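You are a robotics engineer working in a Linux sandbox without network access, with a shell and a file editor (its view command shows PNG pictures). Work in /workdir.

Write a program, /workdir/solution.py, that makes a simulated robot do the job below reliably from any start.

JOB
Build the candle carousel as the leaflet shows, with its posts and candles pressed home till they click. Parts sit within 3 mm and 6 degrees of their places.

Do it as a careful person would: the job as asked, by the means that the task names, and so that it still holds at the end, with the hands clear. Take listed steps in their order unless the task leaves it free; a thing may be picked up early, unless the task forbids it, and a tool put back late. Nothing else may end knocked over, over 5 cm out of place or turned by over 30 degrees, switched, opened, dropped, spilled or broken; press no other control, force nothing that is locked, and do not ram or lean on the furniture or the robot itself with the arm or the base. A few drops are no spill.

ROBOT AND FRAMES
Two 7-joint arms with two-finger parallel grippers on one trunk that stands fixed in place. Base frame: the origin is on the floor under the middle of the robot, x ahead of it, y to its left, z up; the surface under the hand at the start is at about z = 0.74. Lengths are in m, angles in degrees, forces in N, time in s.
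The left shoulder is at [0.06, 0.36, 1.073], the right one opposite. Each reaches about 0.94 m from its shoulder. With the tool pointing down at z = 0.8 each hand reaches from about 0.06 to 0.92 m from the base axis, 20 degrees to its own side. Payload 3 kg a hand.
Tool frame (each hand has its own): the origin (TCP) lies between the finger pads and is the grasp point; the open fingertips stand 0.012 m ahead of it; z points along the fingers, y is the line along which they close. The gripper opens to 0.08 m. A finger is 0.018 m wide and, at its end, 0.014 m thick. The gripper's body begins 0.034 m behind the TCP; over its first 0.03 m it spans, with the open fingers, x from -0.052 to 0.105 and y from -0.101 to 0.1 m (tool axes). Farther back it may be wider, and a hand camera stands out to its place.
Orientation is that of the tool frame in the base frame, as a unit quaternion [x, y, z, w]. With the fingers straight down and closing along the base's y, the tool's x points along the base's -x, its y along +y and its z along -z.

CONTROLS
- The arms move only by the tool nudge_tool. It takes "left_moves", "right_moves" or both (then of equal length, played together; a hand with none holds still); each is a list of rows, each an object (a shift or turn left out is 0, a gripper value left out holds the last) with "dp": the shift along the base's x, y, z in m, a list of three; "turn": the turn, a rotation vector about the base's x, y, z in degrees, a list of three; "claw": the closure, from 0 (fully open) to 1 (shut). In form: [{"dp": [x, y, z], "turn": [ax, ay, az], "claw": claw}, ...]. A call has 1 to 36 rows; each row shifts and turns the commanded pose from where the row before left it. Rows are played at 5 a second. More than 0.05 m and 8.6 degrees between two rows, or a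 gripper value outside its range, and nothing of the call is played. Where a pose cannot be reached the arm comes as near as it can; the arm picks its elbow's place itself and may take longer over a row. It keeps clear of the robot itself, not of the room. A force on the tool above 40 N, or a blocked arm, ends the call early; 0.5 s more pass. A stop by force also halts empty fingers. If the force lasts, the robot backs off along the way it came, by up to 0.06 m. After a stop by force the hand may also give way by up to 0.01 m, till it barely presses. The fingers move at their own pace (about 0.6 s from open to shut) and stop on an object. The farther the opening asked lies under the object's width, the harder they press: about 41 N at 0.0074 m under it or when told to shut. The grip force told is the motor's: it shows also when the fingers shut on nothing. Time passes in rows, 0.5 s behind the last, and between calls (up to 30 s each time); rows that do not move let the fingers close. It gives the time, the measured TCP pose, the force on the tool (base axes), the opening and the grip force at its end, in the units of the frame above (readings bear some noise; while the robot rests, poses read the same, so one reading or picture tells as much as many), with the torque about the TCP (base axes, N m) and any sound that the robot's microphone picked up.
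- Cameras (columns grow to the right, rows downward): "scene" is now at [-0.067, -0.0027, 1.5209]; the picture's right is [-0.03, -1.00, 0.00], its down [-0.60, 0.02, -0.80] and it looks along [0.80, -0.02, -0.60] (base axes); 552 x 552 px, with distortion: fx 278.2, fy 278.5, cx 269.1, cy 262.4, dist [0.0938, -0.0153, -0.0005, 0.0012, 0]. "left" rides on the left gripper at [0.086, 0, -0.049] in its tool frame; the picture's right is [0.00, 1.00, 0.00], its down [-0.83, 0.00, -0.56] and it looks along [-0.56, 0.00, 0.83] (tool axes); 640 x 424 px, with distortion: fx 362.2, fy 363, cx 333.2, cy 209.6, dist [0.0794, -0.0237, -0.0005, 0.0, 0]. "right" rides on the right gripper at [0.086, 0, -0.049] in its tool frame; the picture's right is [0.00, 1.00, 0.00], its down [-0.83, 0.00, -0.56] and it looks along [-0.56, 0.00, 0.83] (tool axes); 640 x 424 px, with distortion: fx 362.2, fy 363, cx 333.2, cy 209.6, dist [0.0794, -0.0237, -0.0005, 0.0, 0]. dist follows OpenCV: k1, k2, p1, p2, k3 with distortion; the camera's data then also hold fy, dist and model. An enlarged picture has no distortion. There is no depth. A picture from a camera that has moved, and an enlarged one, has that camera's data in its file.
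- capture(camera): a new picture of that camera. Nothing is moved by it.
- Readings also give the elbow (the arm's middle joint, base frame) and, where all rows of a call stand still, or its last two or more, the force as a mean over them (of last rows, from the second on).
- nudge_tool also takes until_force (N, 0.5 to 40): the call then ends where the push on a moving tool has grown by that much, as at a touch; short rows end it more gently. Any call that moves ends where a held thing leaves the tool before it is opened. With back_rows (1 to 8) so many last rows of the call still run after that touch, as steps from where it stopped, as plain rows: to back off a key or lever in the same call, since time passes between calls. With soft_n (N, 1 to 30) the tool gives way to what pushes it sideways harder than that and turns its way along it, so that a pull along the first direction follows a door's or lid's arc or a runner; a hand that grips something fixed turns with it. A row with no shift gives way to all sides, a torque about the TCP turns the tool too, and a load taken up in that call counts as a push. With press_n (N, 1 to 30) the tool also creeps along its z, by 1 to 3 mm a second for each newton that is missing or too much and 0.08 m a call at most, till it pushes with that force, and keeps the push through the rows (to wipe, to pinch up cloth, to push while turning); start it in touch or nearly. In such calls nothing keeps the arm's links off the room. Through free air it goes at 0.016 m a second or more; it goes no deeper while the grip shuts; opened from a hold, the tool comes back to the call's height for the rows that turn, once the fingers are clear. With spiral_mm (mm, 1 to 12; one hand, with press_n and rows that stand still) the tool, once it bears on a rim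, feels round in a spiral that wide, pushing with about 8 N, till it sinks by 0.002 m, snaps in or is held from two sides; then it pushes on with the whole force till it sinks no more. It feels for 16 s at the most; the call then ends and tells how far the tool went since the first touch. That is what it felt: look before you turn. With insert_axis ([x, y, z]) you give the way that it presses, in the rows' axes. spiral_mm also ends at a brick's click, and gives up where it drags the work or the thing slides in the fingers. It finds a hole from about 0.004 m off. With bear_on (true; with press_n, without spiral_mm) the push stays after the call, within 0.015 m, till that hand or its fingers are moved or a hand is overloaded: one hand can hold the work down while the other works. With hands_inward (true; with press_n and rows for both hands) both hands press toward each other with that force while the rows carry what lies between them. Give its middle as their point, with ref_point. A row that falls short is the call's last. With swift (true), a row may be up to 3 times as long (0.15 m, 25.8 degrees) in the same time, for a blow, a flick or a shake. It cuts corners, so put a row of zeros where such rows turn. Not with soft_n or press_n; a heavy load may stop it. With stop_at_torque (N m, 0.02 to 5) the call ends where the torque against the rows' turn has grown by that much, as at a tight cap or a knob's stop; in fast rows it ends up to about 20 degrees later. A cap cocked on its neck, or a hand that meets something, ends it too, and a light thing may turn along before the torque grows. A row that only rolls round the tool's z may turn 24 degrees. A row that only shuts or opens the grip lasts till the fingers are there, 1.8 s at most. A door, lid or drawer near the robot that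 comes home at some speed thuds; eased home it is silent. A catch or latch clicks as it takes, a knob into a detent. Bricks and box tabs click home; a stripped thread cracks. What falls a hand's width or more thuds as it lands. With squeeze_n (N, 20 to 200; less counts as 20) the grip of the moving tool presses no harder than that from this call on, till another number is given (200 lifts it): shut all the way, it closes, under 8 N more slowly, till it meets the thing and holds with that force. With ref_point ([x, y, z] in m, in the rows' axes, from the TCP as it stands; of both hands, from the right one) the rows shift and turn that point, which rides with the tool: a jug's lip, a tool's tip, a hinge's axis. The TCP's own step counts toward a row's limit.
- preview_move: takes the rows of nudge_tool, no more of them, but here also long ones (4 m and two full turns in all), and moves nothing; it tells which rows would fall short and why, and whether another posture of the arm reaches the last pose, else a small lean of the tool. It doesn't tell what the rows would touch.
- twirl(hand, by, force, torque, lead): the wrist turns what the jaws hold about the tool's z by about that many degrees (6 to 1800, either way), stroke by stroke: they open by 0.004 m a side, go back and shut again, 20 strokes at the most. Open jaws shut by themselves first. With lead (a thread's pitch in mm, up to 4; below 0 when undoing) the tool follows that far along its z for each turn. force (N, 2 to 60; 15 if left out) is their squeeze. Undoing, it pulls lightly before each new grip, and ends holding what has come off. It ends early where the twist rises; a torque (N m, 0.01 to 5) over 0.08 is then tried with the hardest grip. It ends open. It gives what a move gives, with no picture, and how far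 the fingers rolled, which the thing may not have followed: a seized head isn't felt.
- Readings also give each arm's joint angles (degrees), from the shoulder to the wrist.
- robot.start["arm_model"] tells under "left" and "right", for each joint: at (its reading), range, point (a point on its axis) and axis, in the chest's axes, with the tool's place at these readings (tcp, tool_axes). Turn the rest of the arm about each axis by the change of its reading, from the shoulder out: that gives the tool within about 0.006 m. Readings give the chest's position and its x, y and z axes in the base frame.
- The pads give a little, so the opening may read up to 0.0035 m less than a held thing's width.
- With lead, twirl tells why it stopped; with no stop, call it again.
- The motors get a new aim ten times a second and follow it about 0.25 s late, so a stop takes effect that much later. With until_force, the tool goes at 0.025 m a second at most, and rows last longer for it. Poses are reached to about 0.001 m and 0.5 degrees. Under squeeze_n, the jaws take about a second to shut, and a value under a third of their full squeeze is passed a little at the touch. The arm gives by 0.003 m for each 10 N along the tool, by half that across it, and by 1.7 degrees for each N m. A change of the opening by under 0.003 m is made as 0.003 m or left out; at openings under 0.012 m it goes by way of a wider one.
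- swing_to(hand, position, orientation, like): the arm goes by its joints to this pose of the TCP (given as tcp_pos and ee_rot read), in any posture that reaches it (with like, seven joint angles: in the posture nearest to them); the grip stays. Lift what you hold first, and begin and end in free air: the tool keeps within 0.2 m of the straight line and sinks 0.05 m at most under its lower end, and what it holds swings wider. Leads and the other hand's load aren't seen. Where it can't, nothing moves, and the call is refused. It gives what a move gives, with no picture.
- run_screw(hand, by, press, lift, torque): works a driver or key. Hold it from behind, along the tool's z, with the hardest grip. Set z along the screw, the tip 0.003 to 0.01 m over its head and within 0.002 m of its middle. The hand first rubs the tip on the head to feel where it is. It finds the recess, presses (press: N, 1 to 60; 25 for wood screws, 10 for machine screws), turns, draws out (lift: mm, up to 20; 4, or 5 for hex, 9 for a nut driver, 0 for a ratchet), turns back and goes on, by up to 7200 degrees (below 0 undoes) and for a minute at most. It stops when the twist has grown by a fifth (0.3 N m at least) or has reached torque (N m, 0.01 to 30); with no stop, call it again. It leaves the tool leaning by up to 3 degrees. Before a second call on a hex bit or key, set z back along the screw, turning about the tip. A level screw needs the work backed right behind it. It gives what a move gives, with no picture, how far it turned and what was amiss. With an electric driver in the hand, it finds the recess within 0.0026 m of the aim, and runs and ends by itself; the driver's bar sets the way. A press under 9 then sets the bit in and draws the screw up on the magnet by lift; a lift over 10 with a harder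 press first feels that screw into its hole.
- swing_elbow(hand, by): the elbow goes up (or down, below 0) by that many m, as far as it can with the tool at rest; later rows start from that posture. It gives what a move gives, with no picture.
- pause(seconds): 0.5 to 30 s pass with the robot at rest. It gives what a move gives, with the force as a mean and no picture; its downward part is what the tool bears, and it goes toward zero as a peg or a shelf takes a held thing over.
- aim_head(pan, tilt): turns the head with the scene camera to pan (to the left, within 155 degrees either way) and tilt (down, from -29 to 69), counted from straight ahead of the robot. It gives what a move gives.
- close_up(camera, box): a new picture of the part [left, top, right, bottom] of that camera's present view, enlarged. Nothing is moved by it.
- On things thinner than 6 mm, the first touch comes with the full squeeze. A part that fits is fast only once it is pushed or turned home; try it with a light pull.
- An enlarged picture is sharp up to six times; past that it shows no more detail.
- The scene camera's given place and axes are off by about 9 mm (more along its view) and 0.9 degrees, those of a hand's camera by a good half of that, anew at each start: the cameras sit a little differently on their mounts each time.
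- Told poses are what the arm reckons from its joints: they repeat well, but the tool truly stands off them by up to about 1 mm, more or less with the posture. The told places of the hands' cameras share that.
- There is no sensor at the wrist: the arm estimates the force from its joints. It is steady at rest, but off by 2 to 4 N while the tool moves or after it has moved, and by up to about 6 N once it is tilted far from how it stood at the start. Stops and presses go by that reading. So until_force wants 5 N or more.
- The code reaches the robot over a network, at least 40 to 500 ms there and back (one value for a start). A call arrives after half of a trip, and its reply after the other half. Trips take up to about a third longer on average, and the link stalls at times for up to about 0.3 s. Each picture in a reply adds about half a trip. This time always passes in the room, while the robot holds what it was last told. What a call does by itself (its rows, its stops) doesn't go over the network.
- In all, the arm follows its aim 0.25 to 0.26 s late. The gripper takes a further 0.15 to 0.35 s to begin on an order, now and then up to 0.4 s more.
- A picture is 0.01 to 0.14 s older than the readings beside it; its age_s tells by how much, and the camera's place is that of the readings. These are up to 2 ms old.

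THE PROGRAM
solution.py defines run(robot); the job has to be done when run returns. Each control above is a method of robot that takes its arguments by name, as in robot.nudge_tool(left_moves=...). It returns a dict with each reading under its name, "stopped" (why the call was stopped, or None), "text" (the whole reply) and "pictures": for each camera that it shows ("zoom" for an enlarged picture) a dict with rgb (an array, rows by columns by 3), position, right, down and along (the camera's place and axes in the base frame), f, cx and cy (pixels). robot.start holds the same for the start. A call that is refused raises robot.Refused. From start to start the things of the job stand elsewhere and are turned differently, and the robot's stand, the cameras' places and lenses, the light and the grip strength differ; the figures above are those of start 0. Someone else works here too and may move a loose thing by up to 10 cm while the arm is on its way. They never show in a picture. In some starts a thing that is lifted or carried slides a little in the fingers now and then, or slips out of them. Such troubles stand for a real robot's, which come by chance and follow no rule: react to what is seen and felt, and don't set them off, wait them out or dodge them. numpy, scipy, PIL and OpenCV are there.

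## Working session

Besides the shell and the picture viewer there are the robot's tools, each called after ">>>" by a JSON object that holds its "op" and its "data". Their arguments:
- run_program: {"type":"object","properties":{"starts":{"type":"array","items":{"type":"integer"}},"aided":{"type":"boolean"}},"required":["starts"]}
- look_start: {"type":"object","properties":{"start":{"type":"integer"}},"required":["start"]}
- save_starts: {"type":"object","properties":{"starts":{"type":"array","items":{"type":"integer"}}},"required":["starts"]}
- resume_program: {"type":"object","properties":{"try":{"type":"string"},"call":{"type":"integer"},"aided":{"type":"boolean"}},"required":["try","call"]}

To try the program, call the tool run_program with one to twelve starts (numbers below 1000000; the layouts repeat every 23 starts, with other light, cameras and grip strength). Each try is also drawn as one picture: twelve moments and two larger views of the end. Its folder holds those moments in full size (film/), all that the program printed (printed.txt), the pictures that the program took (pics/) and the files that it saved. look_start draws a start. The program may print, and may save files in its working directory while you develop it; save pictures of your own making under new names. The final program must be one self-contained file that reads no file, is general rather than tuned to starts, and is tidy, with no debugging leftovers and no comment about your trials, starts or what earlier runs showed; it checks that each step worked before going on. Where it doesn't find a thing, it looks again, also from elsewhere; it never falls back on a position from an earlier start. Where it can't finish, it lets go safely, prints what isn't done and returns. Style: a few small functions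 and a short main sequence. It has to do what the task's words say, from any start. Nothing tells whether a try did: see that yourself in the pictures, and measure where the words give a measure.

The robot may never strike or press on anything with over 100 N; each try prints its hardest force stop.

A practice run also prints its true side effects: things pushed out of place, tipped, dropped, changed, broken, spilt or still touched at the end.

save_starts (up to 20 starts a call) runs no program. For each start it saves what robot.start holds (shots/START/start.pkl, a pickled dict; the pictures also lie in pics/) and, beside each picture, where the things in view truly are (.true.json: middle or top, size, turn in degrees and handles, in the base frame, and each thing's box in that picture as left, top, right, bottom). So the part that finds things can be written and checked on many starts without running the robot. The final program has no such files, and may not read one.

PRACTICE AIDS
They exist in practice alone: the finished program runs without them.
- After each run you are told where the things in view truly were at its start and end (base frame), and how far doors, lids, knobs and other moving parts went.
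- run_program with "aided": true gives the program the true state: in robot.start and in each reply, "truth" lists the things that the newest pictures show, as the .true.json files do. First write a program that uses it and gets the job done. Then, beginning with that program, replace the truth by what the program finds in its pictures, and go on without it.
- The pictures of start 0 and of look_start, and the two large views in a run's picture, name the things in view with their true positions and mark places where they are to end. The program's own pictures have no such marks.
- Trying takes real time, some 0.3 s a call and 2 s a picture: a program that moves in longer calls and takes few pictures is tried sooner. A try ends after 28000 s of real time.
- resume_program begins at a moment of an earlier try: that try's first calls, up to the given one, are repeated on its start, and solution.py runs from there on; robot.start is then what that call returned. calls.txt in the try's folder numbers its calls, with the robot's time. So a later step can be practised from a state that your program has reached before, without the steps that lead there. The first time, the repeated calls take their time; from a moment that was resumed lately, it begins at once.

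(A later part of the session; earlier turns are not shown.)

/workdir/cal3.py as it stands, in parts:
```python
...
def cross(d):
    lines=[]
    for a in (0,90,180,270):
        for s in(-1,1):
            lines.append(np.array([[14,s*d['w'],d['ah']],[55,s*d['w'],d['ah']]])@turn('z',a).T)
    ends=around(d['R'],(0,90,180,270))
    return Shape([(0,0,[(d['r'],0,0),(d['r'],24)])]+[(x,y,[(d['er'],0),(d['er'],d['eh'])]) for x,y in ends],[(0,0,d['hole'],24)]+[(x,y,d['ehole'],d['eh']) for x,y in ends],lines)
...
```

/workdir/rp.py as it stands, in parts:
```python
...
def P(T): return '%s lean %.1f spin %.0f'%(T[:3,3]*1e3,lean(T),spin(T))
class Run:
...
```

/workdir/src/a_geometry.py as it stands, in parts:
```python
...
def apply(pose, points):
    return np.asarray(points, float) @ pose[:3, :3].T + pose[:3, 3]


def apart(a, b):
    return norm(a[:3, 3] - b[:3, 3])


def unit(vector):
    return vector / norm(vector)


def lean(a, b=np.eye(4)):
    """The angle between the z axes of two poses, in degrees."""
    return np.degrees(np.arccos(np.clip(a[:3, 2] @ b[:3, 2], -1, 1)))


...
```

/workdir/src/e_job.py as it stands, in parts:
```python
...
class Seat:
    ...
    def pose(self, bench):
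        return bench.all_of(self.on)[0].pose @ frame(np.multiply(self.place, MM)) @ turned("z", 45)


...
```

View /tmp/m.png

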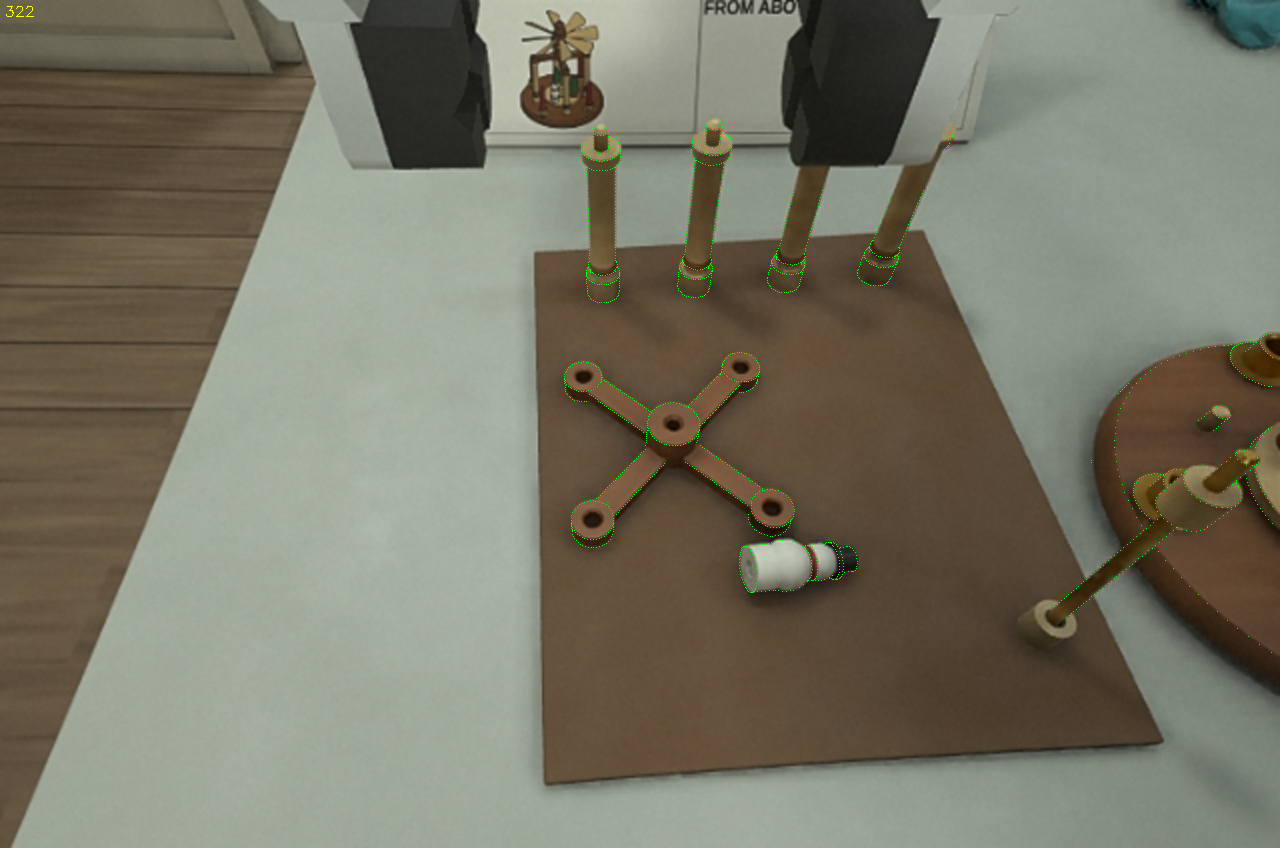

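```bash
cd /workdir && cat > t_ik.py <<'EOF'
from rp import *
def wrist(side, pose):
    shoulder=np.array([.06,.36*side,1.073])
    z, flange = pose[:3, 2], apply(pose, (0, 0, -0.207))
    out = np.zeros(3)
    for _ in range(6):
        arm = flange - 0.088 * out - shoulder
        hinge, length = unit(np.cross((0, 0, 1), arm)), norm(arm)
        bend = np.arccos(min((length ** 2 + 0.0476) / (0.786 * length), 1)) + 0.212
        ahead = (np.cos(bend) * arm + np.sin(bend) * np.cross(hinge, arm)) / length
        out = unit(ahead - (ahead @ z) * z)
    j6=np.degrees(np.arccos(ahead@z)); j5=np.degrees(np.arccos(np.clip(unit(np.cross(ahead,z))@hinge,-1,1)))
    j7=np.degrees(np.arctan2(out@pose[:3,1],-out@pose[:3,0]))
    return length,j5,j6,j7
if __name__=='__main__':
  for name in ('016_start3','018_start6'):
    R=Run(name);last=None
    for c,v in R.views.items():
        o=R.log[c-2][2];h=v['hand'];s=1 if h=='left' else -1
        if h+'_joint angles' not in o: continue
        if lean(v['tool'])<162 and (last is None or apart(last,v['tool'])>.08): print(c,h,P(v['tool']),np.array(o[h+'_joint angles']).round(),np.round(wrist(s,v['tool']),2));last=v['tool']
EOF
python t_ik.py | cut -c1-170
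```

```text
6 left [527.2 192.1 836.8] lean 159.9 spin 45 [  1.  20.  15. 130.  19.  42.  45.] [  0.5  26.1  43.3 -39.6]
41 left [493.   79.5 990.5] lean 130.0 spin 0 [-47. -37.  90. 155.  11.  -9.  44.] [   0.4   97.2   25.9 -121.5]
43 right [ 500.1 -101.6 1106.2] lean 145.2 spin 90 [-20. -17.  38. 132.  52.  61. -98.] [  0.4  41.4  53.1 -91.6]
48 left [592.5  -2.9 990.2] lean 136.8 spin -118 [-102.  -53.  105.   99.   87.  101. -130.] [  0.6  47.7  67.3 118.9]
51 left [592.9  -4.6 820.7] lean 136.8 spin -118 [-108.  -66.  117.   98.   97.   93. -139.] [  0.6  54.6  57.  131.5]
25 left [682.  -29.9 979.7] lean 155.0 spin 25 [ 21.  34.  19.  90. -41.  52.  85.] [  0.6  29.4  48.  -78.8]
299 left [580.7 312.5 822.1] lean 135.6 spin -149 [  13.   21.   -5.  135. -116.   27.  -31.] [  0.4 116.   28.6  31.8]
308 left [492.7  80.  991.2] lean 124.5 spin 0 [-55. -34. 108. 149.  63. -18.  -0.] [   0.4  106.    30.6 -131.1]
310 right [ 500.  -100.7 1106.7] lean 145.2 spin 90 [ 56. -16. -31. 134.  32.  49. -85.] [  0.4  41.3  53.6 -91.6]
317 left [632.8  34.2 990.6] lean 124.1 spin -29 [-123.  -24.  148.  131.  -17.  -30.   24.] [   0.5  128.5    6.7 -131.5]
```

```bash
cd /workdir; ls; ls src runs; cat mk.sh; wc -l src/*; cat src/a_geometry.py
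```

```text
MR.npy
cal1.py
cal2.py
cal3.py
cal4.py
cal5.py
cal6.py
cal7.py
col.py
dev_seat.py
dev_tail.py
devfit.py
devlib.py
dv.py
ed.py
ev.py
lg.sh
mk.sh
mkres.py
mont.py
p5.npy
p_cal.npy
pics
rp.py
runs
shots
solution.py
src
src_v1
start0
t_det.py
t_grey.py
t_held.py
t_ik.py
t_plan.py
t_search.py
t_slant.py
t_surv.py
vis.py
runs:
002_start0
003_start0
004_start0
005_start0
006_start0
007_start0
008_start0
009_start0
010_start0
011_start0
011_start8
012_start0
012_start8
013_start0
014_start1
014_start2
014_start3
014_start4
015_start0
016_start3
017_start3
018_start5
018_start6

src:
a_geometry.py
b_vision.py
c_hand.py
d_bench.py
e_job.py
#!/bin/bash
cd /workdir; cat src/*.py > solution.py
[ "$1" = dev ] && cat dev_tail.py >> solution.py
[ -n "$2" ] && echo "_DROP.update($2)" >> solution.py
python -m py_compile solution.py && rm -rf __pycache__ && wc -l solution.py
  332 src/a_geometry.py
  227 src/b_vision.py
  133 src/c_hand.py
  141 src/d_bench.py
  349 src/e_job.py
 1182 total
"""Builds the candle carousel in the order of its leaflet.

The parts are found by fitting their outlines to the hand cameras' pictures. Over its seat, a held
part and the work are measured in the same picture; the part is then lowered by feel and checked.
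"""
import itertools
from contextlib import suppress
from dataclasses import dataclass
from operator import itemgetter

import cv2
import numpy as np
from numpy.linalg import inv, norm
from scipy.optimize import least_squares
from scipy.spatial import KDTree
from scipy.spatial.distance import cdist
from scipy.spatial.transform import Rotation

MM = 0.001
TABLE = 0.74
MAT = TABLE + 6 * MM
TABLE_AREA = (0.38, 1.0), (-0.62, 0.70)
CAMERA = 0.086, 0, -0.049     # its place in the tool frame
FOREARM = 0.07                # its radius
first = itemgetter(0)


class Trouble(Exception):
    """A step did not go as it should."""


# ---------------------------------------------------------------- poses (4 x 4 matrices)

def frame(position=(0, 0, 0), rotation=np.eye(3)):
    pose = np.eye(4)
    pose[:3, :3], pose[:3, 3] = rotation, position
    return pose


def turned(axis, degrees):
    return frame(rotation=Rotation.from_euler(axis, degrees, degrees=True).as_matrix())


def twist(step):
    return frame(step[:3], Rotation.from_rotvec(step[3:]).as_matrix())


def raised(pose, height):
    return frame((0, 0, height)) @ pose


def apply(pose, points):
    return np.asarray(points, float) @ pose[:3, :3].T + pose[:3, 3]


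def apart(a, b):
    return norm(a[:3, 3] - b[:3, 3])


def unit(vector):
    return vector / norm(vector)


def lean(a, b=np.eye(4)):
    """The angle between the z axes of two poses, in degrees."""
    return np.degrees(np.arccos(np.clip(a[:3, 2] @ b[:3, 2], -1, 1)))


def spin(pose):
    """How far a pose is turned about z, in degrees."""
    return np.degrees(np.arctan2(-pose[0, 1], pose[1, 1]))


def wrapped(degrees, period=360):
    return (degrees + period / 2) % period - period / 2


def nearest_twin(pose, other, period):
    """pose, turned about its z by whole periods (0: by any angle) till it is most like other."""
    angle = spin(inv(pose) @ other)
    return pose @ turned("z", angle - wrapped(angle, period) if period else angle)


def unrolled(pose):
    """A lying pose, rolled about its z till its x points down."""
    return frame(pose[:3, 3]) @ turned("z", np.degrees(np.arctan2(pose[1, 2], pose[0, 2]))) @ turned("y", lean(pose))


def tool_attitude(yaw, pitch):
    """Fingers down, then swung forward by pitch; at yaw 0 the camera is on the robot's side."""
    return turned("z", yaw) @ turned("y", 180 - pitch)


def around(radius, count, start=0):
    angles = np.radians(start + np.arange(count) * 360 / count)
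    return radius * np.c_[np.cos(angles), np.sin(angles)]


def grid(*axes):
    return np.array(list(itertools.product(*axes)))


# ---------------------------------------------------------------- shapes

def spread(rows, counts):
    """Each row repeated count times, with evenly spaced shares between 0 and 1."""
    counts = np.ceil(counts).astype(int)
    index = np.repeat(np.arange(len(rows)), counts)
    rank = np.arange(len(index)) - np.repeat(np.cumsum(counts) - counts, counts)
    return rows[index], (rank + 0.5) / counts[index]


def box(x, y, z, pose=np.eye(4)):
    """A box from its spans in mm, as (pose of its middle, half sizes)."""
    low, high = np.array([x, y, z]).T * MM
    return pose @ frame((low + high) / 2), abs(high - low) / 2


SOFT = "no visible rim"


class Shape:
    """Turned profiles (x, y, [(radius, z), ...]), further rims and straight edges in mm, and boxes."""

    def __init__(self, lathes=(), rims=(), lines=(), boxes=()):
        cones = [(x, y, *a[:2], *b[:2]) for x, y, profile in lathes
                 for a, b in zip(profile, profile[1:]) if b[1] > a[1]]
        rims = [(x, y, *a) for x, y, profile in lathes for a in profile if SOFT not in a] + list(rims)
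        self.cones = np.reshape(cones, (-1, 6)) * MM
        self.rims = np.reshape(rims, (-1, 4)) * MM
        self.lines = np.reshape(lines, (-1, 2, 3)) * MM
        self.boxes = [(inv(pose), half) for pose, half in boxes]
        lattice = grid(np.linspace(-1, 1, 5), np.linspace(-1, 1, 5), (-1, 1))
        self.cloud = np.vstack([self.fixed_edges(5 * MM)[0], self.skin(5 * MM)]
                               + [apply(pose, lattice * half) for pose, half in boxes])
        self.radius, self.height = self.cones[:, 2].max(initial=0), self.cones[:, 5].max(initial=0)

    def skin(self, spacing):
        cones, share = spread(self.cones, (self.cones[:, 5] - self.cones[:, 3]) / spacing)
        levels = np.c_[cones[:, :2], cones[:, 2:4] + share[:, None] * (cones[:, 4:] - cones[:, 2:4])]
        return self.circles(levels, spacing)[0]

    @staticmethod
    def circles(rims, spacing):
        rims, share = spread(rims, np.clip(2 * np.pi * rims[:, 2] / spacing, 10, 140))
        x, y, r, z = rims.T
        c, s = np.cos(2 * np.pi * share), np.sin(2 * np.pi * share)
        return np.c_[x + r * c, y + r * s, z], np.c_[-s, c, 0 * c]

    def fixed_edges(self, spacing):
        points, along = self.circles(self.rims, spacing)
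        lines, share = spread(self.lines, norm(self.lines[:, 1] - self.lines[:, 0], axis=1) / spacing)
        way = lines[:, 1] - lines[:, 0]
        return (np.vstack([points, lines[:, 0] + share[:, None] * way]),
                np.vstack([along, way / norm(way, axis=1)[:, None]]))

    def edges(self, eye, spacing):
        """Points on the edges that show from eye, and their directions, counterclockwise round the body."""
        edges = [self.fixed_edges(spacing)]
        cones, share = spread(self.cones, (self.cones[:, 5] - self.cones[:, 3]) / spacing / 1.5)
        x, y, r0, z0, r1, z1 = cones.T
        slope, r, z = (r1 - r0) / (z1 - z0), r0 + share * (r1 - r0), z0 + share * (z1 - z0)
        graze = (r0 + slope * (eye[2] - z0)) / np.hypot(eye[0] - x, eye[1] - y)
        real = abs(graze) < 1
        for side in (-1, 1):
            angle = np.arctan2(eye[1] - y, eye[0] - x) + side * np.arccos(np.clip(graze, -1, 1))
            c, s = np.cos(angle), np.sin(angle)
            edges.append((np.c_[x + r * c, y + r * s, z][real], side * np.c_[slope * c, slope * s, 1 + 0 * c][real]))
        points, along = (np.vstack(column) for column in zip(*edges))
        shown = ~self.hides(points, eye, -0.12 * MM)
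        return points[shown], along[shown]

    def hides(self, points, eye, grow):
        """Which points lie behind the shape, swollen by grow, as seen from eye."""
        x, y, r0, z0, r1, z1 = self.cones.T
        px, py, pz = points.T[:, :, None]
        dx, dy, dz = (eye - points + 1e-9).T[:, :, None]
        ends = np.array([z0 - grow - pz, z1 + grow - pz]) / dz
        near, far = np.maximum(ends.min(0), 0), np.minimum(ends.max(0), 1)
        slope = (r1 - r0) / (z1 - z0)
        r, dr = r0 + grow + slope * (pz - z0), slope * dz
        a = dx * dx + dy * dy - dr * dr
        b = (px - x) * dx + (py - y) * dy - r * dr
        c = (px - x) ** 2 + (py - y) ** 2 - r * r
        deepest = np.min([(a * t + 2 * b) * t + c for t in (near, far, np.clip(-b / a, near, far))], axis=0)
        hidden = ((far > near) & (deepest < 0)).any(1)
        for to_box, half in self.boxes:
            start = apply(to_box, points)
            ends = np.array([-half - grow - start, half + grow - start]) / (apply(to_box, eye) - start + 1e-9)
            hidden |= np.maximum(ends.min(0).max(1), 0) < np.minimum(ends.max(0).min(1), 1)
        return hidden

    def lowest(self, pose):
        return apply(pose, self.cloud)[:, 2].min()

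    def lying(self):
        """The pose in which it comes to rest on its side: with its centre of mass as low as can be."""
        poses = [turned("y", tilt) @ frame((0, 0, -0.4 * self.height)) for tilt in np.arange(80, 110, 0.5)]
        pose = max(poses, key=self.lowest)
        return raised(pose, -self.lowest(pose))

    def distance(self, points):
        """The least distance from the points to the shape's boxes."""
        gaps = [np.maximum(abs(apply(to_box, points)) - half, 0) for to_box, half in self.boxes]
        return np.sqrt(min((gap * gap).sum(1).min(initial=1) for gap in gaps))


def fingers(opening):
    spans = [side * (opening / MM / 2 + np.array([0, 14, 7, 27])) for side in (-1, 1)]
    return [piece for y in spans for piece in (box((-9, 9), y[:2], (-10, 12)), box((-11, 11), y[2:], (-34, -10)))]


def hand_shape(opening):
    """The gripper with its camera and wrist, in the tool frame."""
    return Shape(boxes=fingers(opening) + [
        box((-21, 21), (-104, 104), (-70, -34)), box((-27, 27), (-104, 104), (-135, -70)),
        box((-52, -21), (-18, 18), (-90, -50)), box((76, 117), (-17, 17), (-92, -62)),
        box((93, 108), (-17, 17), (-62, -52)), box((27, 76), (-6, 6), (-110, -78)),
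        box((-48, 70), (-70, 70), (-260, -112))])


# ---------------------------------------------------------------- the kit

@dataclass(eq=False)
class Kind:
    name: str
    shape: Shape
    colours: tuple        # the first is the most telling
    count: int = 1
    fold: int = 0         # turns that leave it the same; 0: any
    grip: float = 0       # height of the grasp over its foot
    width: float = 0      # its thickness there
    mouths: tuple = ()    # its heights over its seat where it meets a hole or a pin
    sunk: float = 0       # how much of it its stand may hide
    stand: Shape = None   # what keeps it upright on the mat
    clicks: bool = False
    topples: bool = False


def base_shape():
    disc = [(104, 0, SOFT), (106, 4, SOFT), (106, 16, SOFT), (103, 20)]
    pin = [(8, 20), (8, 24), (2.9, 24, SOFT), (2.9, 35, SOFT), (2, 36, SOFT)]
    cup = [(15, 22, SOFT), (16, 23), (10.5, 23, SOFT), (10.5, 37)]
    dowel = [(3.9, 20, SOFT), (3.9, 32.8), (2.7, 34, SOFT)]
    return Shape([(0, 0, disc), (0, 0, pin)] + [(x, y, cup) for x, y in around(86, 4)]
                 + [(x, y, dowel) for x, y in around(66, 4, 45)])


def turntable_shape():
    peg = [(2.9, 6, SOFT), (2.9, 13), (2, 14, SOFT)]
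    return Shape([(0, 0, [(46, 0), (46, 6), (11, 6), (11, 30)])] + [(x, y, peg) for x, y in around(31, 3)],
                 rims=[(0, 0, 3.5, 30)])


def cross_shape():
    arms = [turned("z", yaw) for yaw in range(0, 360, 90)]
    sides = [(56, 6.8, 9.1), (14, 6.8, 9.1)], [(14, -6.8, 9.1), (56, -6.8, 9.1)]
    return Shape([(0, 0, [(14, 0, SOFT), (14, 24)])] + [(x, y, [(11, 0), (11, 10)]) for x, y in around(66, 4)],
                 lines=[apply(arm, side) for arm in arms for side in sides],
                 boxes=[box((12, 57), (-6.6, 6.6), (0, 9), arm) for arm in arms])


def wheel_shape():
    spokes = [turned("z", yaw) for yaw in range(0, 360, 45)]
    sides = [(88, 15.3, 18.1), (20, 5.6, 13)], [(20, -5.6, 9.1), (88, -15.3, 4)]
    blade = frame((0, 0, 10.5 * MM)) @ turned("x", 25)
    return Shape([(0, 0, [(16, 0, SOFT), (16, 22), (12, 22, SOFT), (12, 40), (6, 46)])],
                 lines=[apply(spoke, side) for spoke in spokes for side in sides],
                 boxes=[box(x, (-y, y), (-0.3, 0.3), spoke @ blade) for spoke in spokes
                        for x, y in (((16, 45), 5), ((45, 70), 9.5), ((70, 102), 13.5))])


def turned_shape(*profile):
    return Shape([(0, 0, profile)])


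BASE = Kind("base", base_shape(), ("brown", "brass", "wood"), fold=4, grip=37 * MM, width=21 * MM)
TURNTABLE = Kind("turntable", turntable_shape(), ("wood", "brown"), fold=3,
                 grip=28 * MM, width=22 * MM, mouths=(12 * MM,))
FIR = Kind("fir", turned_shape((11, 0, SOFT), (11, 10, SOFT), (13, 11.3), (8.2, 24, SOFT), (10.6, 25.3),
                               (6.3, 36.5, SOFT), (7.6, 38.6), (1, 55, SOFT)),
           ("green",), count=2, grip=32 * MM, width=21 * MM, mouths=(8 * MM,), topples=True)
SNOWMAN = Kind("snowman", turned_shape((11, 0), (11, 12, SOFT), (12.1, 16.6, SOFT), (12.1, 22.3, SOFT), (8.4, 29),
                                       (8.4, 32), (8.7, 34.3, SOFT), (8.7, 39, SOFT), (7, 43, SOFT), (9, 43),
                                       (9, 45), (6, 45, SOFT), (6, 54)),
               ("grey", "red"), grip=25 * MM, width=24 * MM, mouths=(8 * MM,), topples=True)
POST = Kind("post", turned_shape((10.5, 0), (10.5, 16), (8, 16, SOFT), (8, 20, SOFT), (9.1, 22.8), (8, 25, SOFT),
                                 (8, 99, SOFT), (10.5, 99), (10.5, 105), (3.9, 105), (3.9, 115), (2, 117, SOFT)),
            ("wood",), count=4, grip=88 * MM, width=16 * MM, mouths=(14 * MM,),
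            stand=turned_shape((4, 0), (4, 14)), clicks=True, topples=True)
CROSS = Kind("cross", cross_shape(), ("brown",), fold=4, grip=24 * MM, width=28 * MM, mouths=(12 * MM,))
SPINDLE = Kind("spindle", turned_shape((1.8, 0), (2.9, 2), (2.9, 116, SOFT), (8, 116), (8, 132),
                                       (2.9, 132, SOFT), (2.9, 148.8), (1.8, 150, SOFT)),
               ("brass", "wood"), grip=130 * MM, width=16 * MM, mouths=(113 * MM, 18 * MM),
               sunk=25 * MM, stand=turned_shape((10, 0), (10, 24)), topples=True)
CANDLE = Kind("candle", turned_shape((5, 0), (7, 2), (7, 64), (2, 70, SOFT), (0.6, 70, SOFT), (0.6, 76, SOFT)),
              ("red",), count=4, grip=56 * MM, width=14 * MM, mouths=(14 * MM,),
              sunk=18 * MM, stand=turned_shape((13, 0), (13, 18)), clicks=True, topples=True)
WHEEL = Kind("vane wheel", wheel_shape(), ("wood", "brown"), fold=8, grip=37 * MM, width=24 * MM, mouths=(18 * MM,))
KIT = BASE, TURNTABLE, WHEEL, CROSS, POST, CANDLE, FIR, SPINDLE, SNOWMAN


class Part:
    """A part whose pose is kept relative to what carries it: another part, a hand or nothing."""

    def __init__(self, kind, pose):
        self.kind, self.shape = kind, kind.shape
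        self.carrier, self.local = None, pose
        self.taken_from = self.gripped = None

    @property
    def pose(self):
        return self.local if self.carrier is None else self.carrier.pose @ self.local

    @pose.setter
    def pose(self, pose):
        self.local = pose if self.carrier is None else inv(self.carrier.pose) @ pose

    @property
    def middle(self):
        return apply(self.pose, (0, 0, self.shape.height / 2))

    @property
    def fallen(self):
        return lean(self.pose) > 45

    def pass_to(self, carrier):
        pose = self.pose
        self.carrier = carrier
        self.pose = pose
```

```bash
cd /workdir; cat src/b_vision.py
```

```text
# ---------------------------------------------------------------- seeing

def colour_masks(rgb, white):
    red, green, blue = np.log(cv2.GaussianBlur(rgb.astype(np.float32), (0, 0), 1) + 4).transpose(2, 0, 1)
    a, b = red - green - white[0], green - blue - white[1]
    return {"wood": (a > 0.08) & (a < 0.33) & (b > a + 0.03) & (b < 0.65),
            "brown": (a > 0.32) & (a < 0.8) & (b > 0.15) & (b < 0.7),
            "brass": (a > 0.1) & (b > 0.6),
            "green": (a < -0.2) & (b > 0.3),
            "red": (a > 0.7) & (b < 0.4),
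            "grey": (abs(a) < 0.13) & (abs(b) < 0.11)}


def white_point(rgb):
    """The colour cast of a picture that shows much of the pale table."""
    red, green, blue = np.log(cv2.GaussianBlur(rgb.astype(np.float32), (0, 0), 2) + 4).transpose(2, 0, 1)
    casts = np.dstack([red - green, green - blue])
    pale = (abs(casts - (0, 0.07)) < 0.17).all(2) & (green > np.median(green))
    return np.median(casts[pale], axis=0) if pale.any() else np.zeros(2)


class View:
    """A picture with its camera's pose and lens, and the hand that shows in it."""

    def __init__(self, picture, pose, white, hand):
        self.pose, self.hand = pose, hand
        self.lens = picture["f"], picture.get("fy", picture["f"]), picture["cx"], picture["cy"]
        self.distortion = picture.get("dist", [0] * 5)
        self.size = np.array(picture["rgb"].shape[1::-1])
        self.image = cv2.GaussianBlur(picture["rgb"].astype(np.float32), (0, 0), 0.7)
        self.masks = colour_masks(picture["rgb"], white)

    def pixels(self, points):
        p = apply(inv(self.pose), points)
        x, y = np.clip(p[..., :2] / np.maximum(p[..., 2:], MM), -1.5, 1.5).T
        k1, k2, p1, p2, k3 = self.distortion
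        q = x * x + y * y
        gain = 1 + q * (k1 + q * (k2 + q * k3))
        fx, fy, cx, cy = self.lens
        return np.array([cx + fx * (x * gain + 2 * p1 * x * y + p2 * (q + 2 * x * x)),
                         cy + fy * (y * gain + p1 * (q + 2 * y * y) + 2 * p2 * x * y)]).T

    def inside(self, uv):
        return ((uv > 3) & (uv < self.size - 4)).all(-1)

    def lookup(self, image, uv):
        u, v = np.clip(np.round(uv), 0, self.size - 1).astype(int).T
        return image[v, u].T

    def tint(self, colours):
        """Where one of the colours is at most three pixels away."""
        mask = np.any([self.masks[colour] for colour in colours], axis=0).astype(np.uint8)
        return cv2.dilate(mask, np.ones((7, 7), np.uint8))

    def shows(self, points, screens):
        """Which points lie in the picture and behind none of the screens."""
        shown = self.inside(self.pixels(points))
        for screen in [self.hand, *screens]:
            back = inv(screen.pose)
            shown[shown] = ~screen.shape.hides(apply(back, points[shown]), apply(back, self.pose[:3, 3]), MM)
        return shown

    def outline(self, part, scene, move=np.eye(4), spacing=1.5 * MM):
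        """The visible edge points of a part, their pixels and normals, and their share of all."""
        pose = move @ part.pose
        points, along = part.shape.edges(apply(inv(pose), self.pose[:3, 3]), spacing)
        if part.carrier is None and not part.fallen:
            points, along = (column[points[:, 2] >= part.kind.sunk] for column in (points, along))
        points, along = apply(pose, points), along @ pose[:3, :3].T
        shown = self.shows(points, [other for other in scene if other is not part])
        uv = self.pixels(points[shown])
        tangent = self.pixels((points + 1e-4 * along)[shown]) - uv
        normal = tangent[:, ::-1] * (1, -1) / (norm(tangent, axis=1)[:, None] + 1e-12)
        return points[shown], uv, normal, shown.mean()

    def edges_near(self, uv, normal, reach):
        """Offset and clearness (0 to 1) of the best colour step along each normal, within reach pixels."""
        t = np.arange(-reach - 1, reach + 1.01, 0.5)
        line = uv[:, None] + t[:, None] * normal[:, None]
        aside = normal[:, None, ::-1] * (1, -1)
        profile = np.mean([cv2.remap(self.image, (line + k * aside).astype(np.float32), None, cv2.INTER_CUBIC,
                                     borderMode=cv2.BORDER_REPLICATE) for k in (-1, 0, 1)], axis=0)
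        slope = norm(profile[:, 2:] - profile[:, :-2], axis=2) / np.sqrt(profile.mean((1, 2)) + 8)[:, None]
        a, b, c, t = slope[:, :-2], slope[:, 1:-1], slope[:, 2:], t[2:-2]
        merit = ((b >= a) & (b > c)) * np.minimum(b, 1 + b / 10) * np.exp(-(t / reach) ** 2)
        best = np.arange(len(uv)), merit.argmax(1)
        a, b, c, found = a[best], b[best], c[best], merit[best] > 0
        offset = t[best[1]] + found * 0.25 * (a - c) / np.minimum(a - 2 * b + c, -1e-6)
        return offset, found * np.clip((b - 0.2) / 0.5, 0, 1)

    def edge_maps(self, colours, scene):
        """For eight directions, how much each pixel lies near such an edge of these colours that is not the scene's."""
        gx, gy = (cv2.Sobel(self.image, -1, dx, 1 - dx) / 8 for dx in (1, 0))
        whole, tint, maps = (gx * gx + gy * gy).sum(2) + 1e-3, self.tint(colours), []
        for part in scene:
            for u, v in self.outline(part, scene)[1]:
                cv2.circle(tint, (round(u), round(v)), 2, 0, -1)
        for c, s in around(1, 16)[:8]:
            energy = ((c * gx + s * gy) ** 2).sum(2)
            clear = np.clip(np.sqrt(energy / (self.image.mean(2) + 8)) / 0.7 - 0.3, 0, 1)
            response = (clear * (energy / whole) ** 3 * tint).astype(np.float32)
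            maps.append(cv2.GaussianBlur(cv2.dilate(response, np.ones((3, 3))), (0, 0), 1))
        return np.array(maps)


def agreement(views, members, scene):
    """The share of the parts' visible outline that the pictures bear out; 0 if too little shows.

    Edges of a rare direction count more, so that the ends of a slim part matter beside its sides.
    """
    marks, weights = [0], [1e-6]
    for view, part in itertools.product(views, members):
        _, uv, normal, share = view.outline(part, scene)
        if share > 0.2:
            offset, clear = view.edges_near(uv, normal, 2)
            offset -= np.clip(np.median(offset), -0.7, 0.7)
            tint, direction = view.lookup(view.tint(part.kind.colours), uv), octant(normal)
            marks.extend(clear * tint * np.exp(-(offset / 1.3) ** 2))
            weights.extend(np.bincount(direction)[direction] ** -0.7)
    return np.average(marks, weights=weights)


def octant(normals):
    return np.round(np.arctan2(normals[:, 1], normals[:, 0]) / np.pi * 8).astype(int) % 8


def fit(views, members, scene, pivot, freedom, reaches=(10, 8, 6, 4, 3, 2, 2, 2)):
    """Moves the first of the members, which carries the rest, till their outlines lie on the pictures' edges.

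    freedom: the likely size of that move along and about the axes of pivot, in mm and degrees.
    A seventh unknown lets the outlines swell, so that a blurred width is not taken for a distance.
    """
    scale = np.r_[np.multiply(freedom[:3], MM), np.radians(freedom[3:])]
    state = np.zeros(7)

    def move(values):
        return pivot @ twist(values[:6] * scale) @ inv(pivot)

    for reach in reaches:
        matrix, pull = np.eye(7), -state
        probes = [move(state + 1e-3 * axis) @ inv(move(state)) for axis in np.eye(7)[:6]]
        for view, part in itertools.product(views, members):
            points, uv, normal, _ = view.outline(part, scene, move(state))
            if len(uv):
                offset, clear = view.edges_near(uv + state[6] * normal, normal, reach)
                weight = clear / (1 + (3 * offset / reach) ** 2) / reach ** 2
                slopes = [((view.pixels(apply(probe, points)) - uv) * normal).sum(1) * 1e3 for probe in probes]
                slopes = np.array(slopes + [np.ones(len(uv))])
                matrix, pull = matrix + slopes * weight @ slopes.T, pull + slopes @ (weight * offset)
        state = state + np.linalg.solve(matrix, pull)
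    members[0].pose = move(state) @ members[0].pose


def best_fit(views, members, scene, starts, pivot, freedom):
    """Fits from one start after another till the pictures agree well, and tells how well.

    The first start is the likeliest: another has to beat it clearly.
    """
    part, fits = members[0], []
    for part.pose in starts:
        fit(views, members, scene, pivot(), freedom)
        mark = agreement(views, members, scene)
        fits.append((mark + (0 if fits else 0.1), mark, part.pose))
        if fits[-1][0] > 0.72:
            break
    _, mark, part.pose = max(fits, key=first)
    return mark


def fit_resting(views, part, scene, rise=2, doubt=0):
    """Measures a part that rests within doubt of where it is believed to; tells how well the pictures agree."""
    pose, tilt = part.pose, 3
    if not (part.kind in (SPINDLE, WHEEL) or lean(pose) > 4):
        pose, tilt = frame(pose[:3, 3]) @ turned("z", spin(pose)), 0.3
    shifts = sorted(grid(*[np.arange(-doubt, doubt + MM, 4 * MM)] * 2, [0]), key=norm)
    mark = best_fit(views, [part], scene, [frame(shift) @ pose for shift in shifts],
                    lambda: frame(part.middle), (4, 4, rise, tilt, tilt, 8))
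    if part.fallen:
        part.pose = unrolled(part.pose)
    return mark


def attitudes(kind, fallen):
    """Poses in which a part may rest on a surface, with its middle over the origin."""
    if fallen:
        lying = kind.shape.lying()
        return [turned("z", yaw) @ lying for yaw in range(0, 360, 8)]
    if kind.fold:
        return [turned("z", yaw) for yaw in np.arange(0, 360 / kind.fold, 12 if kind is TURNTABLE else 4.5)]
    return [np.eye(4)]


def search(view, kind, level, area=TABLE_AREA, fallen=False, scene=()):
    """Parts of a kind that may rest at this level within an area, judged roughly, the likeliest first."""
    cell, maps, ways, rough = 0.04, view.edge_maps(kind.colours, scene), attitudes(kind, fallen), []
    shifts = grid(*[np.linspace(-cell / 2, cell / 2, 19)] * 2)
    for x, y in grid(*(np.arange(low, high + cell / 2, cell) for low, high in area)):
        about = view.pixels(np.c_[shifts * 1.5 + (x, y), np.full(len(shifts), level + 0.015 + kind.sunk)])
        if not view.lookup(view.masks[kind.colours[0]], about[view.inside(about)]).any():
            continue
        for attitude in ways:
            part = Part(kind, frame((x, y, level)) @ attitude)
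            points, uv, normal, share = view.outline(part, [], spacing=4 * MM)
            if share < 0.5:
                continue
            slopes = np.stack([view.pixels(points + MM * axis) - uv for axis in np.eye(3)[:2]], 1) / MM
            u, v = np.clip(np.round(uv[:, None] + shifts @ slopes), 0, view.size - 1).astype(int).T
            marks = maps[octant(normal), v, u].mean(1)
            part.pose = frame((*shifts[marks.argmax()], 0)) @ part.pose
            rough.append((marks.max(), part))
    chosen = []
    for _, part in sorted(rough, key=first, reverse=True):
        if len(chosen) < 4 + 3 * kind.count and all(apart(part.pose, other.pose) > 0.012 for other in chosen):
            chosen.append(part)
    return chosen


def strays(view, views, kind, scene):
    """Parts that may have dropped anywhere and anyhow, each fitted at several heights along its line of sight."""
    for fallen in {False, kind.topples}:
        for part in search(view, kind, MAT + 8 * MM, fallen=fallen, scene=scene)[:3]:
            sight = view.pose[:3, 3] - part.middle
            starts = [frame(sight / sight[2] * rise * MM) @ part.pose for rise in (-9, 0, 9, 18, 27)]
            best_fit(views, [part], scene, starts, lambda: frame(part.middle), (4, 4, 5, 8, 8, 8))
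            yield part
```

```bash
cd /workdir; cat src/c_hand.py src/d_bench.py
```

```text
# ---------------------------------------------------------------- a hand

@dataclass
class Body:
    shape: Shape
    pose: np.ndarray


class Hand:
    """One arm with its gripper and its camera."""

    def __init__(self, robot, name):
        self.robot, self.name, self.side = robot, name, 1 if name == "left" else -1
        self.rest = frame((0.30, 0.66 * self.side, 1.10)) @ tool_attitude(0, 0)
        self.posture = robot.start[f"{name}_joint angles"]
        self.white = white_point(robot.start["pictures"][name]["rgb"])
        self.shoulder = np.array([0.06, 0.36 * self.side, 1.073])
        self.mount, self.heard, self.mishaps = np.eye(4), "", []
        self.read(robot.start)

    def read(self, reply):
        position, attitude, joints, self.opening = (reply[f"{self.name}_{reading}"] for reading in
                                                    ("tcp_pos", "ee_rot", "joint angles", "gripper_width"))
        self.pose = frame(position, Rotation.from_quat(attitude).as_matrix())
        self.twisted = max(abs(joints[0]), abs(joints[2])) > 75
        self.heard += " ".join(line for line in reply["text"].splitlines() if line.startswith("heard"))

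    def play(self, rows, **options):
        """Plays rows, and tells whether they ran to their end."""
        for begin in range(0, len(rows), 36):
            reply = self.robot.nudge_tool(**{f"{self.name}_moves": rows[begin:begin + 36]}, **options)
            self.read(reply)
            if reply["stopped"]:
                return False
        return True

    def path(self, start, end, stride=0.035):
        """Poses from start to end; the hand turns the way round that its wrist allows."""
        yaws = [wrapped(spin(pose) + 65 * self.side) - 65 * self.side for pose in (start, end)]
        tilts = [(turned("z", -yaw) @ pose)[:3, :3] for yaw, pose in zip(yaws, (start, end))]
        swing = Rotation.from_matrix(tilts[1] @ tilts[0].T).as_rotvec()
        turn = np.hypot(yaws[1] - yaws[0], np.degrees(norm(swing)))
        shares = np.linspace(0, 1, 2 + int(max(apart(start, end) / stride, turn / 7.5)))
        return [frame(start[:3, 3] + share * (end - start)[:3, 3])
                @ turned("z", yaws[0] + share * (yaws[1] - yaws[0]))
                @ frame(rotation=Rotation.from_rotvec(share * swing).as_matrix() @ tilts[0]) for share in shares]

    def move(self, target, stride=0.035, **options):
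        poses = self.path(self.pose, target, stride)
        return self.play([{"dp": (b - a)[:3, 3].tolist(),
                           "turn": Rotation.from_matrix(b[:3, :3] @ a[:3, :3].T).as_rotvec(degrees=True).tolist()}
                          for a, b in zip(poses, poses[1:])], **options)

    def go(self, target, **options):
        """Moves through free air, and makes sure that the hand got there."""
        for _ in range(3):
            stopped = not self.move(target, **options)
            if apart(self.pose, target) < 3 * MM and lean(self.pose, target) < 2:
                return
            if stopped:
                raise Trouble(f"the {self.name} hand was stopped on its way")
        raise Trouble(f"the {self.name} hand does not reach its aim")

    def park(self):
        """Goes up and aside, where the other arm has no business, and untwists the shoulder."""
        self.go(raised(self.pose, max(1.02 - self.pose[2, 3], 0)))
        self.move(self.rest)
        with suppress(self.robot.Refused):
            self.read(self.robot.swing_to(hand=self.name, position=self.rest[:3, 3].tolist(),
                                          orientation=[0, 1, 0, 0], like=self.posture))
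        self.go(self.rest)

    def set_opening(self, width):
        self.play([{"claw": 1 - width / 0.08}])

    def holds(self, part):
        return part.carrier is self and self.opening > 3 * MM

    def look(self):
        self.play([{}] * 2)
        picture = self.robot.capture(camera=self.name)["pictures"][self.name]
        axes = Rotation.from_matrix(np.c_[picture["right"], picture["down"], picture["along"]]).as_matrix()
        camera = frame(apply(self.pose, CAMERA), axes) @ self.mount
        return View(picture, camera, self.white, Body(Shape(boxes=fingers(self.opening)), self.pose))

    def forearm(self, pose):
        """The middles of balls that enclose the wrist and the forearm near it; the wrist's own comes first."""
        flange = apply(pose, (0, 0, -0.207))
        across = unit(np.cross(pose[:3, 2], self.shoulder - flange))
        wrist = flange + 0.088 * np.cross(across, pose[:3, 2])
        return wrist + grid((0, 0.06, 0.12), (0, -0.06, 0.06)) @ [unit(self.shoulder - wrist), across]

    def strain(self, pose):
        """A cost that grows as a tool pose nears the arm's limits or an earlier mishap; endless out of reach."""
        arm = self.forearm(pose)[0] - self.shoulder
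        roll = abs(wrapped(self.side * (spin(pose) - np.degrees(np.arctan2(arm[1], arm[0]))) + 45))
        across = 0.6 - self.side * pose[1, 3]
        if norm(arm) > 0.712 or roll > 133 or lean(pose) < 120 or across > 1.02:
            return np.inf
        repeats = sum(norm((pose - bad)[:2, 3]) < 0.03 and norm((pose - bad)[:3, :3]) < 0.6 for bad in self.mishaps)
        return ((max(norm(arm) - 0.62, 0) / 0.05) ** 3 + (roll / 110) ** 6 + ((180 - lean(pose)) / 20) ** 2
                + 2 * max(across, 0) ** 2 + 3 * repeats)

    def calibrate(self, base):
        """Learns how the camera really sits on the hand, from pictures of the base from several sides."""
        sightings, homeward = [], unit((self.shoulder - base.middle) * (1, 1, 0))
        for yaw, pitch in (65, 5), (25, 25), (-5, -12), (-45, 20), (-75, -10), (-105, 5):
            facing = frame(base.middle) @ tool_attitude(yaw * self.side, pitch) @ frame((-0.04, 0, -0.23))
            poses = [frame(homeward * back) @ facing for back in np.arange(0, 0.17, 0.02)]
            for pose in [pose for pose in poses if self.strain(pose) < 7][:1]:
                self.go(pose)
                view = self.look()
                for seen in search(view, BASE, TABLE, [(at - 0.02, at + 0.02) for at in base.middle[:2]])[:1]:
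                    seen.pose = nearest_twin(seen.pose, base.pose, 90)
                    fit([view], [seen], [], seen.pose, (8, 8, 8, 2, 2, 4))
                    if agreement([view], [seen], []) > 0.6:
                        sightings.append((view, view.outline(seen, [])[0][::10], seen.pose))
        if len(sightings) < 3:
            raise Trouble(f"the {self.name} camera does not see the base well")

        def misfit(values):
            errors = [values / np.r_[[6 * MM] * 3, [0.015] * 3, 0.02, 0.02, MM, 0.002, 0.002, 0.1]]
            for view, points, seen in sightings:
                unmount = view.pose @ inv(view.pose @ twist(values[:6]))
                expected = apply(unmount @ level @ twist(values[6:]) @ inv(seen), points)
                errors.append((view.pixels(expected) - view.pixels(points)).ravel() / np.sqrt(len(points)) * 4)
            return np.concatenate(errors)

        level = frame((*base.pose[:2, 3], TABLE)) @ turned("z", spin(base.pose))
        values = least_squares(misfit, np.zeros(12), x_scale=0.01).x
        self.mount, base.pose = self.mount @ twist(values[:6]), level @ twist(values[6:])


# ---------------------------------------------------------------- the work place

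SEEN = 0.4                # the least agreement at which a part counts as seen
LOOKOUTS = [              # x, y to the hand's own side, z, yaw to that side, pitch; one list for each round
    [(0.50, 0.14, 1.05, 0, 0), (0.50, 0.36, 1.05, 0, 0)],
    [(0.58, 0.04, 1.10, 30, -10), (0.58, 0.40, 1.08, -45, -10)],
    [(0.42, 0.08, 1.16, 0, -12), (0.66, 0.26, 1.08, -85, -15)]]


class Bench:
    """The two hands and all that is known of the parts."""

    def __init__(self, robot):
        self.hands = Hand(robot, "left"), Hand(robot, "right")
        self.parts, self.stands = [], []

    def all_of(self, *kinds):
        return [part for part in self.parts if part.kind in kinds]

    def loose(self, *kinds):
        return [part for part in self.all_of(*kinds) if part.carrier is None]

    def unbuilt(self, kind):
        return kind.count - sum(isinstance(part.carrier, Part) for part in self.all_of(kind))

    def missing(self):
        return [kind for kind in KIT if len(self.all_of(kind)) < kind.count]

    @property
    def base(self):
        return self.all_of(BASE)[0]

    def cloud(self, but=None):
        """Points on everything that stands on the table."""
        bodies = [part for part in self.parts if part is not but and part.carrier not in self.hands] + self.stands
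        return np.vstack([np.zeros((0, 3))] + [apply(body.pose, body.shape.cloud) for body in bodies])

    def free_places(self, part, cloud):
        """Poses among the stands where a part, turned about the upright, would rest clear of the cloud."""
        homes, things = np.array([stand.pose[:2, 3] for stand in self.stands]), KDTree(cloud[:, :2])
        for x, y, yaw in grid(*map(np.arange, homes.min(0), homes.max(0), (0.04, 0.04)), range(0, 360, 30)):
            pose = frame((x, y, MAT)) @ turned("z", yaw) @ part.pose
            if apart(pose, self.base.pose) > 0.12 and things.query(apply(pose, part.shape.cloud[::4])[:, :2])[0].min() > 0.015:
                yield pose

    def travel(self, hand, target):
        """Up, and across to above target, with the hand and its load clear of all that stands about."""
        def cells(points):
            return tuple(np.clip((points[:, :2] + 1) * 100, 0, 249).astype(int).T)

        for other in self.hands:
            if other is not hand and apart(other.pose, other.rest) > 0.02:
                other.park()
        cloud, skyline = self.cloud(), np.full((250, 250), MAT + 0.025)
        np.maximum.at(skyline, cells(cloud), cloud[:, 2])
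        loads = [apply(part.local, part.shape.cloud[::3]) for part in self.parts if part.carrier is hand]
        skyline = cv2.dilate(skyline, np.ones((9, 9) if loads else (29, 29)))
        body = np.vstack([hand_shape(hand.opening).cloud] + loads)
        ends = [raised(pose, -pose[2, 3]) for pose in (hand.pose, target)]
        swept = np.vstack([points for pose in hand.path(*(raised(end, 1) for end in ends), 0.015)
                           for points in (apply(pose, body), hand.forearm(pose) - (0, 0, FOREARM))]) - (0, 0, 1)
        height = max((skyline[cells(swept)] - swept[:, 2]).max() + 0.025, hand.pose[2, 3], target[2, 3])
        if height > hand.pose[2, 3] + MM:
            hand.go(raised(ends[0], height))
        hand.go(raised(ends[1], height))

    def overview(self, lookouts):
        views = []
        middle = self.base.pose[1, 3] if self.parts else 0
        for hand, (x, y, z, yaw, pitch) in itertools.product(self.hands, lookouts):
            pose = frame((x, middle + y * hand.side, z)) @ tool_attitude(yaw * hand.side, pitch)
            self.travel(hand, pose)
            hand.go(pose)
            views.append(hand.look())
        return views

    def find_base(self):
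        """Finds the base, and calibrates both hand cameras on it."""
        for lookouts in LOOKOUTS:
            sightings = [(fit_resting([view], part, [], rise=8), part) for view in self.overview(lookouts[:1])
                         for part in search(view, BASE, TABLE)[:3]]
            mark, base = max(sightings, key=first, default=(0, None))
            if mark > 0.55:
                self.parts.append(base)
                for hand in self.hands:
                    self.travel(hand, hand.pose)
                    hand.calibrate(base)
                return
        raise Trouble("the base is nowhere to be seen")

    def locate_work(self, views):
        """Measures the base with all that is built on it; looks for it if it has been moved."""
        base, believed = self.base, self.base.pose
        rigid = [base] + [part for part in self.all_of(POST, CROSS, CANDLE) if part.carrier is base]
        if max(view.outline(part, self.parts)[3] for view in views for part in rigid) < 0.25:
            return
        area = [(at - 0.12, at + 0.12) for at in believed[:2, 3]]
        guesses = (part.pose for view in views for part in search(view, BASE, TABLE, area))
        starts = (nearest_twin(guess, believed, 90) for guess in itertools.chain([believed], guesses))
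        if best_fit(views, rigid, self.parts, starts, lambda: base.pose, (4, 4, 1, 0.2, 0.2, 4)) < 0.5:
            base.pose = believed
            raise Trouble("the base is not where it was")
        for turntable in self.all_of(TURNTABLE):
            if turntable.carrier is base:
                riders = [part for part in self.parts if part.carrier is turntable]
                fit(views, [turntable] + riders, self.parts, turntable.pose, (0.3, 0.3, 0.3, 0.3, 0.3, 15))

    def survey(self, hints=()):
        """Looks the table over till every part is accounted for; returns the pictures."""
        views, guesses = [], list(hints)
        for lookouts, enough in zip(LOOKOUTS, (0.55, 0.48, SEEN)):
            fresh = self.overview(lookouts)
            views += fresh
            self.locate_work(views)
            for part in self.loose(*KIT[1:]):
                if fit_resting(views, part, self.parts, doubt=4 * MM) < enough:
                    self.parts.remove(part)
                    guesses.append(part)
            guesses += [part for kind in self.missing() for view in fresh
                        for part in search(view, kind, MAT, scene=self.parts)]
            self.admit(guesses, views, 0.6)
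            guesses += [part for kind in self.missing() for view in fresh
                        for part in strays(view, views, kind, self.parts)]
            self.admit(guesses, views, enough)
            if not self.missing():
                self.stands = self.stands or [Body(part.kind.stand, part.pose) for part in self.parts if part.kind.stand]
                return views
        raise Trouble(f"a {self.missing()[0].name} is nowhere to be seen")

    def admit(self, guesses, views, enough):
        """Takes for the missing parts those guesses that the pictures bear out best."""
        sightings = [(fit_resting(views, part, self.parts, rise=5), part) for part in guesses
                     if part.kind in self.missing()]
        for mark, part in sorted(sightings, key=first, reverse=True):
            alone = all(norm(part.middle - other.middle) > (0.025 if other.kind is part.kind else 0.016)
                        for other in self.parts)
            buried = norm((part.middle - self.base.middle)[:2]) < 0.1 and part.shape.lowest(part.pose) < TABLE + 0.015
            if mark > enough and alone and not buried and part.kind in self.missing():
                self.parts.append(part)
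```

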